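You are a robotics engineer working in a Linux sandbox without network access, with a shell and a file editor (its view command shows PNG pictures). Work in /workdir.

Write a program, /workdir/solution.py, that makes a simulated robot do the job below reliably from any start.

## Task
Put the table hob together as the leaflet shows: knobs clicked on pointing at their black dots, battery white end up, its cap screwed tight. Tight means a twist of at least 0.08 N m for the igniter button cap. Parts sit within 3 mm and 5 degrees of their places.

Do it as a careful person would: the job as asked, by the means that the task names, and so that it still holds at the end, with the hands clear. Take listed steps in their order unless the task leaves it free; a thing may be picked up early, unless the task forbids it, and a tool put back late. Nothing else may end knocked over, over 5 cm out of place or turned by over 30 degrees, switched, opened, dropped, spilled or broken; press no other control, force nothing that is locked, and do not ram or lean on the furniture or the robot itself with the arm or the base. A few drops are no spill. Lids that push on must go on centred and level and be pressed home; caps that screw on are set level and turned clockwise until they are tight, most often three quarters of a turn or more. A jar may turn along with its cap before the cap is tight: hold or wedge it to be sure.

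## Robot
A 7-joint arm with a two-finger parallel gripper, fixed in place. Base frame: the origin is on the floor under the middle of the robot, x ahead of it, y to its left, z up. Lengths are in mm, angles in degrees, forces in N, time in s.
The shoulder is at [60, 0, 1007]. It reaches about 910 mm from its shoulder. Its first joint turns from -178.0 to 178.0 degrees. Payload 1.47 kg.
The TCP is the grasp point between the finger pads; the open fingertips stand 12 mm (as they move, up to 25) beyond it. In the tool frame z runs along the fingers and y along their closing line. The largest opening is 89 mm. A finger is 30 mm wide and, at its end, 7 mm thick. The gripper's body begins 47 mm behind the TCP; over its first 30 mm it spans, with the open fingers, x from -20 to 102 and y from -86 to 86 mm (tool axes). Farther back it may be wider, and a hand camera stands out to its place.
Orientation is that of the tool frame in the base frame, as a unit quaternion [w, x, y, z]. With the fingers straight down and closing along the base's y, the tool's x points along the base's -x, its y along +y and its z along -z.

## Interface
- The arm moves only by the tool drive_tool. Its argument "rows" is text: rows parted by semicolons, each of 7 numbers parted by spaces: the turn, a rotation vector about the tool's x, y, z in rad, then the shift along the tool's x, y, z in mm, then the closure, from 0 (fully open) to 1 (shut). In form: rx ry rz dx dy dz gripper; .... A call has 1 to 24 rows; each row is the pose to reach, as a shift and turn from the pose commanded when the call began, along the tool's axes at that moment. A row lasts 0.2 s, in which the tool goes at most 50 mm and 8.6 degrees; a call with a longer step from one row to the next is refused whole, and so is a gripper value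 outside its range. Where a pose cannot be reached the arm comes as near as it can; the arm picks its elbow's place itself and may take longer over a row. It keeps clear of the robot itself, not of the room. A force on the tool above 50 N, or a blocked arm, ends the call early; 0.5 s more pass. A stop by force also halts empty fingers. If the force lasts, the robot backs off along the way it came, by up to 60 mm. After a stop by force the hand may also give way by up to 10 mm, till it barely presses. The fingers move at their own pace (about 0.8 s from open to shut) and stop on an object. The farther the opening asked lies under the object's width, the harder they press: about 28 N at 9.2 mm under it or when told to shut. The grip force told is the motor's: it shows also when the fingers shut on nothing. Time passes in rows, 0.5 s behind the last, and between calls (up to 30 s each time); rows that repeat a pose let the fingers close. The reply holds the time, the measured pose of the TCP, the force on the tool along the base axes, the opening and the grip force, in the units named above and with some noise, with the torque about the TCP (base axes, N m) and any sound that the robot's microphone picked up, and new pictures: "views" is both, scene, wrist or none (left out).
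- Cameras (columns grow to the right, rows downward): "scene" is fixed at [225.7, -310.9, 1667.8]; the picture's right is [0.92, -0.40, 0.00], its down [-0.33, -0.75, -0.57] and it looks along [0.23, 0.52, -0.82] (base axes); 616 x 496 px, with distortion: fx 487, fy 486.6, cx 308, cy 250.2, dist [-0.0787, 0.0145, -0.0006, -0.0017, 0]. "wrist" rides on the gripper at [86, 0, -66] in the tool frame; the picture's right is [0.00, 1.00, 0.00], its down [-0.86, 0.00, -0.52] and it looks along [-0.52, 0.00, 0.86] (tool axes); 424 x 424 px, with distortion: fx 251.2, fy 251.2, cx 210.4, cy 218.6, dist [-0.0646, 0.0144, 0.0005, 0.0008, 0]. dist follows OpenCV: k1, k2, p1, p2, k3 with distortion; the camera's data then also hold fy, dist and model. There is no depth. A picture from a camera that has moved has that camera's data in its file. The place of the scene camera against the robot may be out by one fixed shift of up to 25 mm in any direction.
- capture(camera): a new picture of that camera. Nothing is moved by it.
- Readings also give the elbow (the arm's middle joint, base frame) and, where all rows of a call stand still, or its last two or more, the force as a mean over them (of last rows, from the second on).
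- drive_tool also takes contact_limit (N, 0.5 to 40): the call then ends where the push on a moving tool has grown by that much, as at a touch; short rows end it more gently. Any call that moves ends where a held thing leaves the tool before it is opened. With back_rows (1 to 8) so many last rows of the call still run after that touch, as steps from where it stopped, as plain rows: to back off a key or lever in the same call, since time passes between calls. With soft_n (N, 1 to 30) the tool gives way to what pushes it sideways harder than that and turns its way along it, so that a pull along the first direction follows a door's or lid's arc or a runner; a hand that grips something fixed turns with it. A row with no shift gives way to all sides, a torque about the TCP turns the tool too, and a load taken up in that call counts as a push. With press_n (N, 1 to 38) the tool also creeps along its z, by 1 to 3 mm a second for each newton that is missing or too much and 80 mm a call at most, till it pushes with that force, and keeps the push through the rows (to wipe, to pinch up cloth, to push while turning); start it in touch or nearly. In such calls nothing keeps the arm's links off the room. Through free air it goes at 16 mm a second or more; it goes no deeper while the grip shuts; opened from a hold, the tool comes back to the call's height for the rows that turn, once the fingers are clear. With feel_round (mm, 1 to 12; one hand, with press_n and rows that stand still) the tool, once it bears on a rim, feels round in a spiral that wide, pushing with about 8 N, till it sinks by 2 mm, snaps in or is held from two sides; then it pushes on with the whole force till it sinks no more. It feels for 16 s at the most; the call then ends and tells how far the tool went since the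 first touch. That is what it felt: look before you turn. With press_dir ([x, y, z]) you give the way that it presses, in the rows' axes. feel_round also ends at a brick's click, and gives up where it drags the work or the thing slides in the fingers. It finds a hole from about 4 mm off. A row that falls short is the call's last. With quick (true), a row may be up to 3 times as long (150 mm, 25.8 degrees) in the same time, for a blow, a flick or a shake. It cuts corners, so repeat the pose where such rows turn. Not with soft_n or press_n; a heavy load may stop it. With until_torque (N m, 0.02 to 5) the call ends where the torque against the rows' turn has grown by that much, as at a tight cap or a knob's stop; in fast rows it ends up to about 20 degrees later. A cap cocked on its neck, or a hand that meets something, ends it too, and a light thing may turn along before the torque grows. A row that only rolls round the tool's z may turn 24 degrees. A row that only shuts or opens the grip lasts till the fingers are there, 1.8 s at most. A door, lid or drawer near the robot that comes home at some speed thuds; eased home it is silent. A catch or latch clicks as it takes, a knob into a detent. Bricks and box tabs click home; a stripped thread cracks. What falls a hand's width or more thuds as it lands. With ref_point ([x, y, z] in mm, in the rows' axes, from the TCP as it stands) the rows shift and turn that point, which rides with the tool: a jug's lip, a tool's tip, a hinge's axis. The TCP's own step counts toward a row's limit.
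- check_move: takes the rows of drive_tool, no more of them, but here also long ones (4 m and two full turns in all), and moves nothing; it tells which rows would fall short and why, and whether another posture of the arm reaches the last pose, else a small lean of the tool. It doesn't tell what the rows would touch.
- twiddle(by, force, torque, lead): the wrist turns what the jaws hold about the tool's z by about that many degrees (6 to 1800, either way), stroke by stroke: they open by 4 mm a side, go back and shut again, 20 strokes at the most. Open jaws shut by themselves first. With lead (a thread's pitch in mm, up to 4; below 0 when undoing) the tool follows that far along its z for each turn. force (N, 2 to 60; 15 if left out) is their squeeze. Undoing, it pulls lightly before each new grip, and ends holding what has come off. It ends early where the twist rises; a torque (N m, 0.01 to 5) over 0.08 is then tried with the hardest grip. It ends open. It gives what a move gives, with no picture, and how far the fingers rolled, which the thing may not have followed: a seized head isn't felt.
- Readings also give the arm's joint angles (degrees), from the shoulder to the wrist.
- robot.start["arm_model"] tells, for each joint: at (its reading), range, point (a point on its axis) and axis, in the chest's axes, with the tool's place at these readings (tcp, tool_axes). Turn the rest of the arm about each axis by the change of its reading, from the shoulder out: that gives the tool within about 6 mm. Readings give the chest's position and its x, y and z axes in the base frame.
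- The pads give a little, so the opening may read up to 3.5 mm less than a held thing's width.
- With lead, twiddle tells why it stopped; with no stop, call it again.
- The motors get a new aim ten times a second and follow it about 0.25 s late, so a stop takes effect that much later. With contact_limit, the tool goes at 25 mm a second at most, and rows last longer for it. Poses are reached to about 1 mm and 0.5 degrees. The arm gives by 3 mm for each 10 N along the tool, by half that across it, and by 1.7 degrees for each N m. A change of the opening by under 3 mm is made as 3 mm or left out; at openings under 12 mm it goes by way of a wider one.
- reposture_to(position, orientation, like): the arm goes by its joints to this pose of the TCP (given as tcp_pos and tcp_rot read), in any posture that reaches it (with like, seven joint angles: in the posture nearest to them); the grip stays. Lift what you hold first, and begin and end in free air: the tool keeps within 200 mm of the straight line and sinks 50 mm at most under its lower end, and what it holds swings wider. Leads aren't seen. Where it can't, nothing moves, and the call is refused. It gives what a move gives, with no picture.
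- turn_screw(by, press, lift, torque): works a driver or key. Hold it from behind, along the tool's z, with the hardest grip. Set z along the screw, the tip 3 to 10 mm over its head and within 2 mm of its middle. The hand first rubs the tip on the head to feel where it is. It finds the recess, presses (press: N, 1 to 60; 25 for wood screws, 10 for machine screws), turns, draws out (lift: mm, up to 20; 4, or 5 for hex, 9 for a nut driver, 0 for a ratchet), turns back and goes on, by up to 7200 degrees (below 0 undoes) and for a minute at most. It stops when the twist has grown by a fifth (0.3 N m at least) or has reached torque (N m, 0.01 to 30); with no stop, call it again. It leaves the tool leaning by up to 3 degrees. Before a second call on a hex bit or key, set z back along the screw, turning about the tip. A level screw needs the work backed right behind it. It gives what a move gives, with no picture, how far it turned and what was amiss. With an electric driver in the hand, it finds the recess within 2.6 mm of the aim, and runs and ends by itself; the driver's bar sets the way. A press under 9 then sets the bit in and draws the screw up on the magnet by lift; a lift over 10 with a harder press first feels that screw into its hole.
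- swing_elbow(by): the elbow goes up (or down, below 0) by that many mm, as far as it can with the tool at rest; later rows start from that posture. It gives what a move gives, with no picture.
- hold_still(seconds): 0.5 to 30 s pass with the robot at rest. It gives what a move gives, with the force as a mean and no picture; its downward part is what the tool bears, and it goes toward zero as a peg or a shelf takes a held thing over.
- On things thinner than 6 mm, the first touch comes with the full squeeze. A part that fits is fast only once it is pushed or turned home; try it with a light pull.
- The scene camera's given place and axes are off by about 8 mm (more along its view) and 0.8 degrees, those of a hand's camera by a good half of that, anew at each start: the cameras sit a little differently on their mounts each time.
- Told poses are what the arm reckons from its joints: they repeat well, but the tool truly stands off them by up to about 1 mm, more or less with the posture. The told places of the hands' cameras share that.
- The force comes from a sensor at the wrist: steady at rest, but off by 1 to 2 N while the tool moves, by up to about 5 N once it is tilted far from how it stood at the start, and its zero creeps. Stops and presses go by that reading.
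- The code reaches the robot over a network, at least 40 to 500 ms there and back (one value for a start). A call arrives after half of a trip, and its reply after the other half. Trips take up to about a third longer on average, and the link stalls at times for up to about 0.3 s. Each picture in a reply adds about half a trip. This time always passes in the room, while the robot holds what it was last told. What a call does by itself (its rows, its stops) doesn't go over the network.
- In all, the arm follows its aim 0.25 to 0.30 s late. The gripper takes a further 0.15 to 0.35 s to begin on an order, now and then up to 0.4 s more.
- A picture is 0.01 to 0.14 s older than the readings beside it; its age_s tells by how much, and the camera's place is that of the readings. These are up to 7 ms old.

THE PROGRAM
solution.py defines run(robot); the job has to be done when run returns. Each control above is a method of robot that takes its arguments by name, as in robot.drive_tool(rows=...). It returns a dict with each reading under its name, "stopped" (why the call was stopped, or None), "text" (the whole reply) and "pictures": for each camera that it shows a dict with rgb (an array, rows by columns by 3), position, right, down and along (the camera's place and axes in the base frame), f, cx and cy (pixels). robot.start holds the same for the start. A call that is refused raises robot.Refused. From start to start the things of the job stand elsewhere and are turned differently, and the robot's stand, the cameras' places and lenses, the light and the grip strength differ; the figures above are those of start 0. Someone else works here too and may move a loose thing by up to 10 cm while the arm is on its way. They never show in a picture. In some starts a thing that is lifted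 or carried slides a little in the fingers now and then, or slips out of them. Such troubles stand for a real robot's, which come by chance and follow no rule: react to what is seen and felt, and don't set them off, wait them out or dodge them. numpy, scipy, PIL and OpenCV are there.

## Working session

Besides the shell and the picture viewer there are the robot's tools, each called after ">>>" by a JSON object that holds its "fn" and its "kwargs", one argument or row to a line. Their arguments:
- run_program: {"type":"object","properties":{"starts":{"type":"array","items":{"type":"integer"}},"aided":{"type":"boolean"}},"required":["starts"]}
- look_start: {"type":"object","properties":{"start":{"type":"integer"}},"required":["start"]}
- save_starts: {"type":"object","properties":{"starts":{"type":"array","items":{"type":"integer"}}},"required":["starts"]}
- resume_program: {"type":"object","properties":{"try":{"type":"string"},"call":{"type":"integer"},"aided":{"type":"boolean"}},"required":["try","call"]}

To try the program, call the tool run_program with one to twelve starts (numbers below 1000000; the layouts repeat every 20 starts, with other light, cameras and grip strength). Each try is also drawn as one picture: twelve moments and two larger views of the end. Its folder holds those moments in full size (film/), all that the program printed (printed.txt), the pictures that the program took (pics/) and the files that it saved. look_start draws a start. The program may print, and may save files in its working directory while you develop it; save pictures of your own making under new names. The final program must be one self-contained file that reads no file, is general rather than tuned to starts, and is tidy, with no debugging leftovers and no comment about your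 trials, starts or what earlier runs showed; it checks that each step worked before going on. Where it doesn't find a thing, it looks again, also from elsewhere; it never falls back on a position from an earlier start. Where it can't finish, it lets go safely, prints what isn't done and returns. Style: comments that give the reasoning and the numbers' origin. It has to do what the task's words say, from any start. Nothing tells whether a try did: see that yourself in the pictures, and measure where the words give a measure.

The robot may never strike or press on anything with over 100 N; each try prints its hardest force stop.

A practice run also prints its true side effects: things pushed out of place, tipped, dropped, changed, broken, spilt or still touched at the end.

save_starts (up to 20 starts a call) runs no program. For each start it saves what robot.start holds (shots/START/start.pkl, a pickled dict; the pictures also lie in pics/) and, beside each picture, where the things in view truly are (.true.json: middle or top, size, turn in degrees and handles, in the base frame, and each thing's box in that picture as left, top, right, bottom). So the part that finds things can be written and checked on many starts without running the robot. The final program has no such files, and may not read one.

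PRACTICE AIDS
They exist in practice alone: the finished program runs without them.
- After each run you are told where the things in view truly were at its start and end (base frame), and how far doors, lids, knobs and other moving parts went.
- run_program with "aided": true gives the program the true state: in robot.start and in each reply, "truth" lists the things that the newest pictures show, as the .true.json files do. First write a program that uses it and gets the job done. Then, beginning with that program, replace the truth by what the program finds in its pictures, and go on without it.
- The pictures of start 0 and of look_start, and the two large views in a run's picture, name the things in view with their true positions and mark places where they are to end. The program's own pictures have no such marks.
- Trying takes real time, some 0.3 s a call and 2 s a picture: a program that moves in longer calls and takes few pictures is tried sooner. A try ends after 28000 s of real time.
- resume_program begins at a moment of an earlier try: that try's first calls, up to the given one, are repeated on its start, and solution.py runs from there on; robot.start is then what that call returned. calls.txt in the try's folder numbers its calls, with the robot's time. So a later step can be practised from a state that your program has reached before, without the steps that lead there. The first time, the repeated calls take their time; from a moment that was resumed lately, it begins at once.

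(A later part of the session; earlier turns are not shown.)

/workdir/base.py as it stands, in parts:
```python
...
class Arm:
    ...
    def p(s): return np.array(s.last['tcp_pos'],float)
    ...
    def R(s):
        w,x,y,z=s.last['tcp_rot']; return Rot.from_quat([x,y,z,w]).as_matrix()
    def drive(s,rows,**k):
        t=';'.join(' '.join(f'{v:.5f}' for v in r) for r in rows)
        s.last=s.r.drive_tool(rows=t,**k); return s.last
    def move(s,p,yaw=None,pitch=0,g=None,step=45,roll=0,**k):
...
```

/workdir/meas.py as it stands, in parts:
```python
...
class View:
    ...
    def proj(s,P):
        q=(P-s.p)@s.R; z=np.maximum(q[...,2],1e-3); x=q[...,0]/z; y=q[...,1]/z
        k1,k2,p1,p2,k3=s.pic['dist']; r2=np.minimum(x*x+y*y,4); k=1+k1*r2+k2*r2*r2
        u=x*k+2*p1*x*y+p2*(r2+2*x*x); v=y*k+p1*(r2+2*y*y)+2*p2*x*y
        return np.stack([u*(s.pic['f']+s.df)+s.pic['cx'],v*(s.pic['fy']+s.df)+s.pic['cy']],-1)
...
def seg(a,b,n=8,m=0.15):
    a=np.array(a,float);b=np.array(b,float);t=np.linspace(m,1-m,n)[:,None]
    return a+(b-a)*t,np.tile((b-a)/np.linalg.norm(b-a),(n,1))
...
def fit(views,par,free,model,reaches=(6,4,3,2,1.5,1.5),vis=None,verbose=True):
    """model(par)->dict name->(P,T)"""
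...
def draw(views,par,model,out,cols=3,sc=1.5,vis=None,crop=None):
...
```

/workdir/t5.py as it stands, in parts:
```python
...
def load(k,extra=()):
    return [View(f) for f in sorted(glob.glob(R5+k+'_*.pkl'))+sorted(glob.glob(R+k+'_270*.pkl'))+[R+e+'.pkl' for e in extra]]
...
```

>>> {"fn": "run_program", "kwargs": {
  "starts": [17]
}}

```text
start 17: the program ran to its end; ended at 58 s after 23 calls; force stops 0; side effects: none; picture: runs/007_start17/film.png
truly, at the start (base frame, mm): drip dish middle [409.0, 343.0, 747.0], turned -172.0 degrees; large burner head middle [332.0, 179.0, 753.0], turned -115.0 degrees; large burner cap middle [389.0, 83.0, 747.0], turned -177.0 degrees; pan support middle [609.0, 344.0, 767.0], turned 105.0 degrees; drip dish middle [405.0, -247.0, 747.0], turned -10.0 degrees; small burner head middle [352.0, -105.0, 753.0], turned -41.0 degrees; small burner cap middle [373.0, 11.0, 747.0], turned -180.0 degrees; pan support middle [710.0, -265.0, 767.0], turned 76.0 degrees; battery middle [283.0, 77.0, 765.0], turned -83.0 degrees; hob knob middle [290.0, 319.0, 752.0], turned 37.0 degrees; hob knob middle [289.0, -249.0, 752.0], turned -100.0 degrees; igniter button cap middle [301.0, 5.0, 756.0], turned -129.0 degrees; table hob middle [555.0, 50.0, 784.0], turned -90.0 degrees
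truly, at the end (base frame, mm): drip dish middle [409.0, 343.0, 747.0], turned -172.0 degrees; large burner head middle [332.0, 179.0, 753.0], turned -115.0 degrees; large burner cap middle [389.0, 83.0, 747.0], turned -177.0 degrees; pan support middle [609.0, 344.0, 767.0], turned 105.0 degrees; drip dish middle [405.0, -247.0, 747.0], turned -10.0 degrees; small burner head middle [352.0, -105.0, 753.0], turned -41.0 degrees; small burner cap middle [373.0, 11.0, 747.0], turned -180.0 degrees; pan support middle [710.0, -265.0, 767.0], turned 76.0 degrees; battery middle [283.0, 77.0, 765.0], turned -83.0 degrees; hob knob middle [290.0, 319.0, 752.0], turned 37.0 degrees; hob knob middle [289.0, -249.0, 752.0], turned -100.0 degrees; igniter button cap middle [301.0, 5.0, 756.0], turned -129.0 degrees; table hob middle [555.0, 50.0, 784.0], turned -90.0 degrees; leaflet middle [834.0, 50.0, 873.0], turned -90.0 degrees; tap knob middle [520.0, -375.0, 755.0], turned 180.0 degrees; leaflet middle [1051.0, 70.0, 873.0], turned 90.0 degrees
truly, parts that move: light switch rocker turns from -7 (shut) to 7 (open) degrees: -7 at the start, -7 to -7 on the way, -7 at the end
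{'at': [29.04, 1.21, 4.63, 108.88, -0.12, 69.92, -146.22], 'range': [[-175.0, 175.0], [-116.0, 118.0], [-175.0, 175.0], [-3.0, 181.0], [-175.0, 175.0], [-95.0, 178.0], [-175.0, 175.0]], 'point': [[60.0, 0.0, 0.0], [60.0, 0.0, 0.0], [65.4, 3.0, 292.9], [109.1, 32.1, 291.8], [398.9, 225.2, 247.0], [398.9, 225.2, 247.0], [462.2, 267.4, 149.9]], 'axis': [[0.0, 0.0, 1.0], [-0.4854, 0.8743, 0.0], [0.0185, 0.0103, 0.9998], [-0.5543, 0.8323, 0.0017], [0.7813, 0.5211, -0.3435], [-0.5549, 0.8319, -0.0002], [0.0, -0.0002, -1.0]], 'slides': [False, False, False, False, False, False, False], 'tcp': [462.2, 267.4, 0.2], 'tool_axes': [[-1.0, 0.0014, 0.0], [0.0014, 1.0, -0.0002], [0.0, -0.0002, -1.0]]}
[-24.2, -17.7, 16.2, 149.7, 6.1, 47.6, 166.8] [29.0, 30.0, 1301.0]
[-11.6, -17.4, 3.2, 150.1, 1.5, 47.0, 80.5] [24.1, 10.0, 1301.9]
[0.7, -17.3, -9.2, 149.8, -3.6, 47.5, -5.8] [21.9, -9.0, 1302.0]
[15.7, -18.8, -24.1, 149.9, -10.3, 47.6, -90.1] [18.2, -33.9, 1300.0]
time_s: 35.5
tcp_pos: [400.0, -50.2, 900.1]
tcp_rot: [-0.002, 1.0, 0.0, 0.002]
ft_force: [-0.1, 0.1, -0.1]
wrist_torque: [-0.03, -0.01, 0.0]
gripper_width: 88.8
finger_force: 0.1
joint angles: [-6.2, -19.6, -2.3, 148.3, -0.7, 51.1, -7.9]
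elbow: [11.1, 2.9, 1301.1]
chest position: [0.0, 0.1, 1007.0]
chest axes: [[1.0, 0.0, 0.0], [0.0, 1.0, 0.0], [0.0, 0.0, 1.0]]
[650, 0, 880] [-1.2, 28.0, 1.5, 93.9, -1.1, 58.4, 0.7] [243.8, -2.1, 1240.8] 38.7
[700, -200, 880] [-16.6, 45.4, -1.5, 65.2, 1.5, 69.3, -18.3] [295.0, -71.9, 1175.1] 40.8
[300, -200, 880] [-27.9, -24.7, -11.7, 155.5, -6.7, 48.9, -33.8] [-11.9, 26.1, 1294.8] 43.9
[300, 300, 880] [-0.4, -14.6, 51.4, 142.2, 15.1, 48.2, 39.8] [18.0, 41.1, 1298.9] 48.2
[650, 300, 880] [6.9, 48.0, 33.4, 67.5, -25.2, 71.5, 39.0] [302.1, 58.0, 1170.9] 51.8
[300, 0, 880] [-20.8, -46.1, 22.2, 167.2, 19.1, 58.0, -15.4] [-99.2, 82.0, 1245.2] 55.2
[650, 0, 880] [-23.9, 31.1, 29.3, 93.5, -17.2, 59.9, 10.6] [245.1, -54.0, 1234.1] 57.9
```

```bash
cd /workdir; cat > t8.py <<'E'
from meas import *
ims=[]
for y in (0,90,180,270):
    v=View(f'runs/007_start17/s_{y}.pkl')
    ax=v.Rt[:,0] if y in(0,180) else v.Rt[:,1]
    s=2.2; A,Z=np.meshgrid(np.arange(-200,200,1/s),np.arange(-380,40,1/s))
    P=v.tcp+A[...,None]*ax+Z[...,None]*v.Rt[:,2]; uv=v.proj(P).astype(np.float32)
    im=cv2.remap(v.rgb[:,:,::-1],uv[...,0],uv[...,1],cv2.INTER_CUBIC)
    for k in range(-200,200,50): cv2.line(im,(int((k+200)*s),0),(int((k+200)*s),999),(0,0,255) if k==0 else (0,200,200),1)
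    for z in range(-350,40,50): cv2.line(im,(0,int((z+380)*s)),(999,int((z+380)*s)),(0,0,255) if z==0 else (0,200,200),1)
    ims.append(im)
cv2.imwrite('v/a.png',np.vstack([np.hstack(ims[::2]),np.hstack(ims[1::2])]))
E
python3 t8.py
```

```text
(no output)
```

View /workdir/v/a.png

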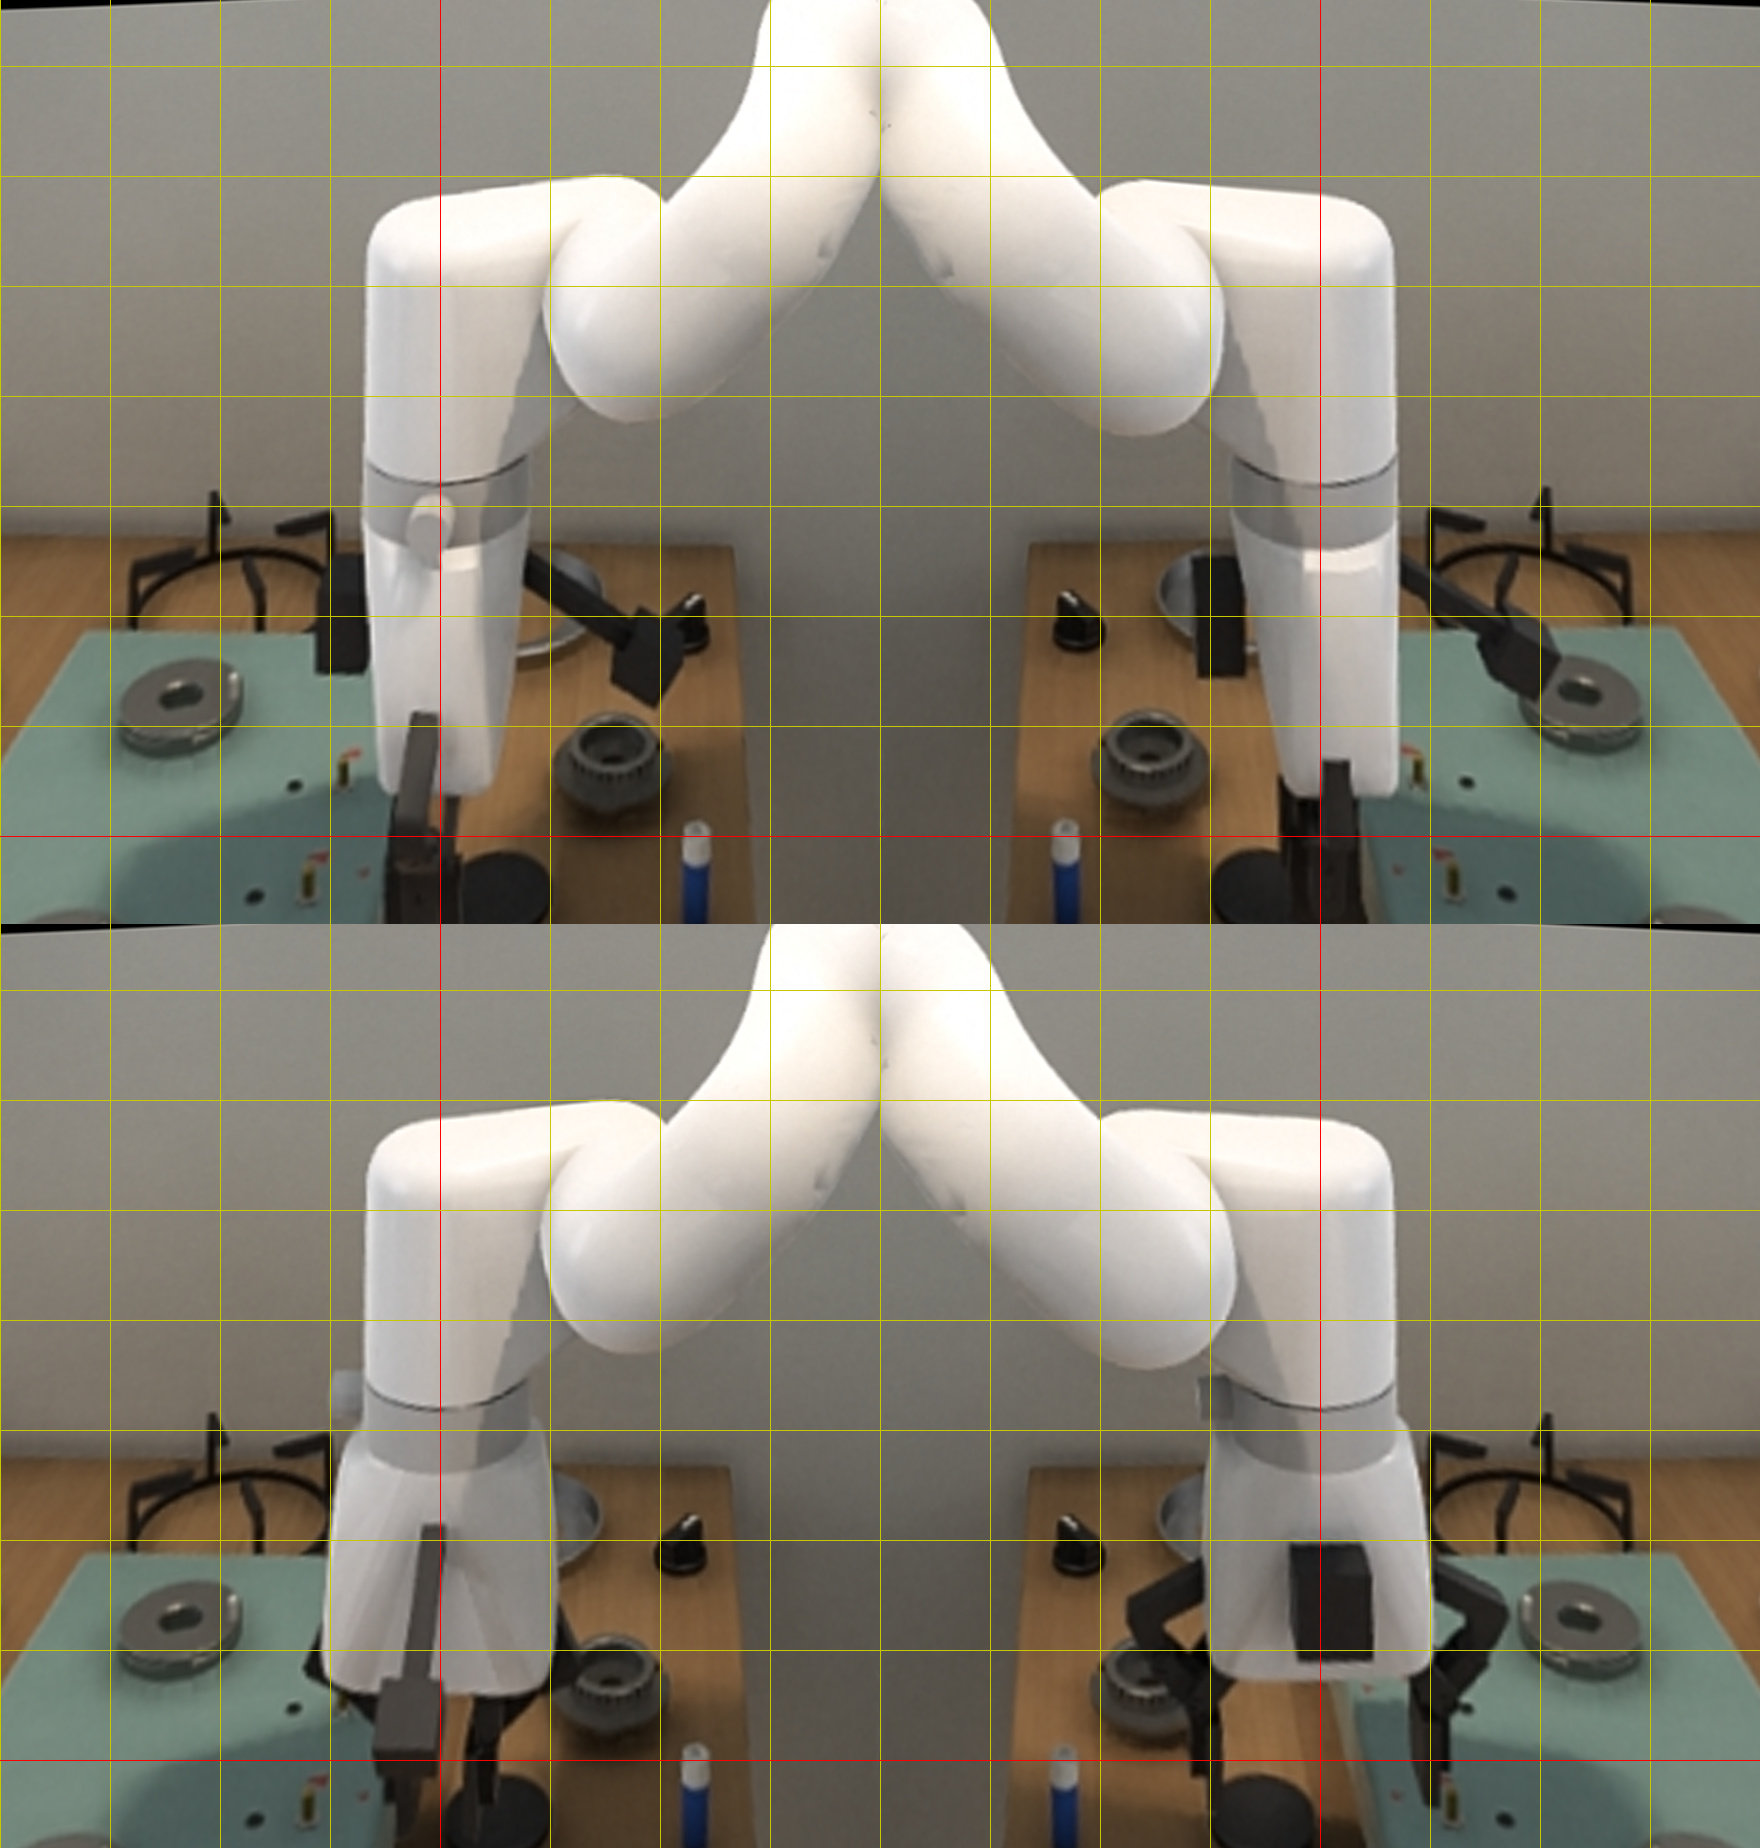

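```bash
cd /workdir; cat > t9.py <<'E'
from meas import *
from scipy.spatial.transform import Rotation as Rot
for s in range(0,20,2):
    d=pickle.load(open(f'shots/{s}/start.pkl','rb')); p=d['pictures']['wrist']; w,x,y,z=d['tcp_rot']; R=Rot.from_quat([x,y,z,w]).as_matrix()
    print(s,(R.T@(p['position']-d['tcp_pos'])).round(2),(R.T@p['along']).round(4),p['f'],p['cx'],p['cy'],p['dist'])
P0=pickle.load(open('par_hob3.pkl','rb')); M={k:P0[k] for k in 'tx ty tz rx ry rz'.split()}
views=[View(f) for f in sorted(glob.glob('runs/005_start4/*.pkl'))[::4]]
a=np.radians(31.1); RC=np.array([[0,-np.cos(a),-np.sin(a)],[1,0,0],[0,-np.sin(a),np.cos(a)]])
for v in views: v.R0=RC; v.p0=np.array([86.35,0,-66.55]); v.w=0
par=dict(M,yo=51.2,xf=15,zt=12,yi=44.4,xb=-15,zt2=10,dy=0,yk=53)
def model(p):
    C={}
    for s in(-1,1):
        d=p['dy']
        C[f'out{s}']=seg((15,d+s*p['yo'],-4),(15,d+s*p['yo'],9),8,.05)
        C[f'tip{s}']=seg((15,d+s*46.5,p['zt2']),(15,d+s*50.5,p['zt2']),4,.1)
        C[f'pad{s}']=seg((-11,d+s*44.4,p['zt']),(11,d+s*44.4,p['zt']),10,.05)
        C[f'back{s}']=seg((p['xb'],d+s*44.4,-22),(p['xb'],d+s*44.4,8),10,.05)
    return C
par=fit(views,par,'yo zt zt2 xb dy'.split(),model,reaches=(4,3,2,1.5))
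draw(views[:2],par,model,'a',cols=2,sc=2.2)
E
python3 t9.py; cat base.py > solution.py; cat >> solution.py <<'E'
def run(robot):
    a=Arm(robot)
    a.move([480,50,900],180); p0=a.p; R0=a.R
    cmd=p0.copy()
    def rel(d,n=1,hold=0,**k):
        d=np.array(d,float); R=a.R
        a.drive([[0,0,0,*(R.T@d*min(i,n)/n),0] for i in range(1,n+1+hold)],**k)
        cmd[:]+=d; print(d,n,(a.p-cmd).round(1),np.degrees(Rot.from_matrix(a.R@R0.T).as_rotvec()).round(2),a.last['time_s'])
    for d in ([0,0,0],[0,0,0],[.3,0,0],[.3,0,0],[.3,0,0],[-.3,0,0],[0,.5,0],[0,-.5,0],[0,0,-1],[0,0,-1],[0,0,-3],[0,0,-3]): rel(d)
    for i in range(4): rel([0,0,-15],4); rel([0,0,15],4)
    for i in range(3): rel([0,0,-15],4,contact_limit=5); rel([0,0,15],4,2)
    for i in range(3): rel([100,0,0],4,2); rel([-100,0,0],4,2); rel([0,0,0])
E
```

```text
0 [ 86.37  -0.27 -66.56] [-5.167e-01 -5.000e-04  8.561e-01] 251.2 210.4 218.6 [-0.0646  0.0144  0.0005  0.0008  0.    ]
2 [ 86.8   -0.27 -66.4 ] [-0.516  -0.0012  0.8566] 251.2 210.4 218.6 [-0.0646  0.0144  0.0005  0.0008  0.    ]
4 [ 86.4  -0.2 -66.5] [-5.180e-01  8.000e-04  8.554e-01] 251.2 210.4 218.6 [-0.0646  0.0144  0.0005  0.0008  0.    ]
6 [ 86.6    0.15 -66.9 ] [-0.5173  0.001   0.8558] 251.2 210.4 218.6 [-0.0646  0.0144  0.0005  0.0008  0.    ]
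8 [ 8.63e+01 -7.00e-02 -6.68e+01] [-0.5185  0.0009  0.8551] 251.2 210.4 218.6 [-0.0646  0.0144  0.0005  0.0008  0.    ]
10 [ 86.5   0.1 -66.8] [-5.174e-01 -6.000e-04  8.557e-01] 251.2 210.4 218.6 [-0.0646  0.0144  0.0005  0.0008  0.    ]
12 [ 86.63  -0.17 -66.43] [-5.185e-01  6.000e-04  8.552e-01] 251.2 210.4 218.6 [-0.0646  0.0144  0.0005  0.0008  0.    ]
14 [ 86.3    0.37 -66.2 ] [-0.5171  0.0015  0.8559] 251.2 210.4 218.6 [-0.0646  0.0144  0.0005  0.0008  0.    ]
16 [ 86.37   0.13 -66.67] [-5.159e-01  1.000e-04  8.567e-01] 251.2 210.4 218.6 [-0.0646  0.0144  0.0005  0.0008  0.    ]
18 [ 86.37   0.   -67.07] [-5.160e-01  6.000e-04  8.566e-01] 251.2 210.4 218.6 [-0.0646  0.0144  0.0005  0.0008  0.    ]
{'yo': 52.03, 'zt': 10.26, 'zt2': 10.26, 'xb': -14.44, 'dy': -0.08}
{'out-1': (0.09, 99), 'tip-1': (0.14, 56), 'pad-1': (0.07, 139), 'back-1': (0.1, 126), 'out1': (0.1, 110), 'tip1': (0.18, 51), 'pad1': (0.12, 138), 'back1': (0.11, 135)}
ba_270_-25:0.10 bh_180_-30:0.17 bh_90_0:0.10 cl_270_-25:0.06 cs_270_-25:0.10 di_270_-25:0.11 hl_270_-25:0.09 hob_180_-30:0.17 hob_315_-20:0.12 hs_270_-25:0.09 ig_270_-25:0.09 kn_270_-25:0.12 ps_270_-25:0.12 st_270_-10:0.12
```

>>> {"fn": "run_program", "kwargs": {
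  "starts": [17]
}}

```text
start 17: the program ran to its end; ended at 68 s after 37 calls; force stops 0; side effects: none; picture: runs/008_start17/film.png
truly, at the start (base frame, mm): drip dish middle [409.0, 343.0, 747.0], turned -172.0 degrees; large burner head middle [332.0, 179.0, 753.0], turned -115.0 degrees; large burner cap middle [389.0, 83.0, 747.0], turned -177.0 degrees; pan support middle [609.0, 344.0, 767.0], turned 105.0 degrees; drip dish middle [405.0, -247.0, 747.0], turned -10.0 degrees; small burner head middle [352.0, -105.0, 753.0], turned -41.0 degrees; small burner cap middle [373.0, 11.0, 747.0], turned -180.0 degrees; pan support middle [710.0, -265.0, 767.0], turned 76.0 degrees; battery middle [283.0, 77.0, 765.0], turned -83.0 degrees; hob knob middle [290.0, 319.0, 752.0], turned 37.0 degrees; hob knob middle [289.0, -249.0, 752.0], turned -100.0 degrees; igniter button cap middle [301.0, 5.0, 756.0], turned -129.0 degrees; table hob middle [555.0, 50.0, 784.0], turned -90.0 degrees
truly, at the end (base frame, mm): drip dish middle [409.0, 343.0, 747.0], turned -172.0 degrees; large burner head middle [332.0, 179.0, 753.0], turned -115.0 degrees; large burner cap middle [389.0, 83.0, 747.0], turned -177.0 degrees; pan support middle [609.0, 344.0, 767.0], turned 105.0 degrees; drip dish middle [405.0, -247.0, 747.0], turned -10.0 degrees; small burner head middle [352.0, -105.0, 753.0], turned -41.0 degrees; small burner cap middle [373.0, 11.0, 747.0], turned -180.0 degrees; pan support middle [710.0, -265.0, 767.0], turned 76.0 degrees; battery middle [283.0, 77.0, 765.0], turned -83.0 degrees; hob knob middle [290.0, 319.0, 752.0], turned 37.0 degrees; hob knob middle [289.0, -249.0, 752.0], turned -100.0 degrees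; igniter button cap middle [301.0, 5.0, 756.0], turned -129.0 degrees; table hob middle [555.0, 50.0, 784.0], turned -90.0 degrees; leaflet middle [834.0, 50.0, 873.0], turned -90.0 degrees; tap knob middle [520.0, -375.0, 755.0], turned 180.0 degrees
[0. 0. 0.] 1 [0.  0.4 0.2] [ 0.   -0.11  0.23] 8.0
[0. 0. 0.] 1 [0.  0.4 0.2] [ 0.   -0.11  0.23] 9.3
[0.3 0.  0. ] 1 [-0.3  0.4  0.2] [ 0.   -0.11  0.23] 10.7
[0.3 0.  0. ] 1 [-0.6  0.4  0.2] [ 0.   -0.11  0.23] 12.1
[0.3 0.  0. ] 1 [0.6 1.2 0.1] [-0.11  0.    0.23] 13.4
[-0.3  0.   0. ] 1 [0.9 1.1 0.2] [ 0.   -0.11  0.23] 14.6
[0.  0.5 0. ] 1 [-0.2  0.9  0.1] [ 0.   -0.11  0.23] 15.9
[ 0.  -0.5  0. ] 1 [-0.3  1.3  0. ] [ 0.   -0.11  0.23] 17.1
[ 0.  0. -1.] 1 [ 0.6  1.  -0.2] [ 0.   -0.    0.23] 18.4
[ 0.  0. -1.] 1 [0.9 1.3 0.2] [ 0.   -0.11  0.23] 19.7
[ 0.  0. -3.] 1 [-0.1  0.2  0.2] [ 0.   -0.11  0.23] 21.0
[ 0.  0. -3.] 1 [-0.1  0.2 -0.2] [-0.11  0.    0.23] 22.3
[  0.   0. -15.] 4 [-0.1  0.3 -0.2] [ 0.   -0.    0.23] 24.2
[ 0.  0. 15.] 4 [0.3 0.7 0.3] [ 0.   -0.11  0.23] 26.1
[  0.   0. -15.] 4 [0.1 0.7 0.2] [ 0.   -0.11  0.23] 28.1
[ 0.  0. 15.] 4 [0.4 0.4 0.2] [ 0.   -0.11  0.23] 30.0
[  0.   0. -15.] 4 [0.5 0.6 0.1] [ 0.   -0.11  0.23] 32.0
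[ 0.  0. 15.] 4 [0.1 0.7 0.5] [ 0.   -0.11  0.23] 34.0
[  0.   0. -15.] 4 [0.2 0.4 0.5] [ 0.   -0.    0.23] 35.9
[ 0.  0. 15.] 4 [0.  0.8 0.2] [ 0.   -0.11  0.23] 37.9
[  0.   0. -15.] 4 [0.2 0.6 0. ] [ 0.   -0.    0.23] 39.7
[ 0.  0. 15.] 4 [0.3 0.4 0.3] [ 0.   -0.11  0.23] 42.1
[  0.   0. -15.] 4 [0.  0.5 0.3] [ 0.   -0.    0.23] 44.0
[ 0.  0. 15.] 4 [0.7 0.4 0.4] [ 0.   -0.11  0.23] 46.3
[  0.   0. -15.] 4 [0.  0.3 0.1] [ 0.   -0.    0.23] 48.3
[ 0.  0. 15.] 4 [0.5 0.3 0.3] [ 0.   -0.11  0.23] 50.6
[100.   0.   0.] 4 [0.1 0.3 0.6] [-0.23 -0.34  0.23] 52.9
[-100.    0.    0.] 4 [0.  1.2 0.9] [-0.23 -0.34  0.23] 55.2
[0. 0. 0.] 1 [0.1 1.2 0.8] [-0.23 -0.34  0.23] 56.4
[100.   0.   0.] 4 [0.7 1.1 0.3] [-0.23 -0.34  0.23] 58.7
[-100.    0.    0.] 4 [-0.1  1.   0.7] [-0.23 -0.34  0.23] 61.0
[0. 0. 0.] 1 [0.  1.  0.7] [-0.23 -0.34  0.23] 62.3
[100.   0.   0.] 4 [0.1 0.4 0.9] [-0.23 -0.34  0.23] 64.5
[-100.    0.    0.] 4 [-0.2  1.   0.1] [-0.23 -0.34  0.23] 66.8
[0. 0. 0.] 1 [-0.1  1.   0.3] [-0.23 -0.34  0.23] 68.0
```

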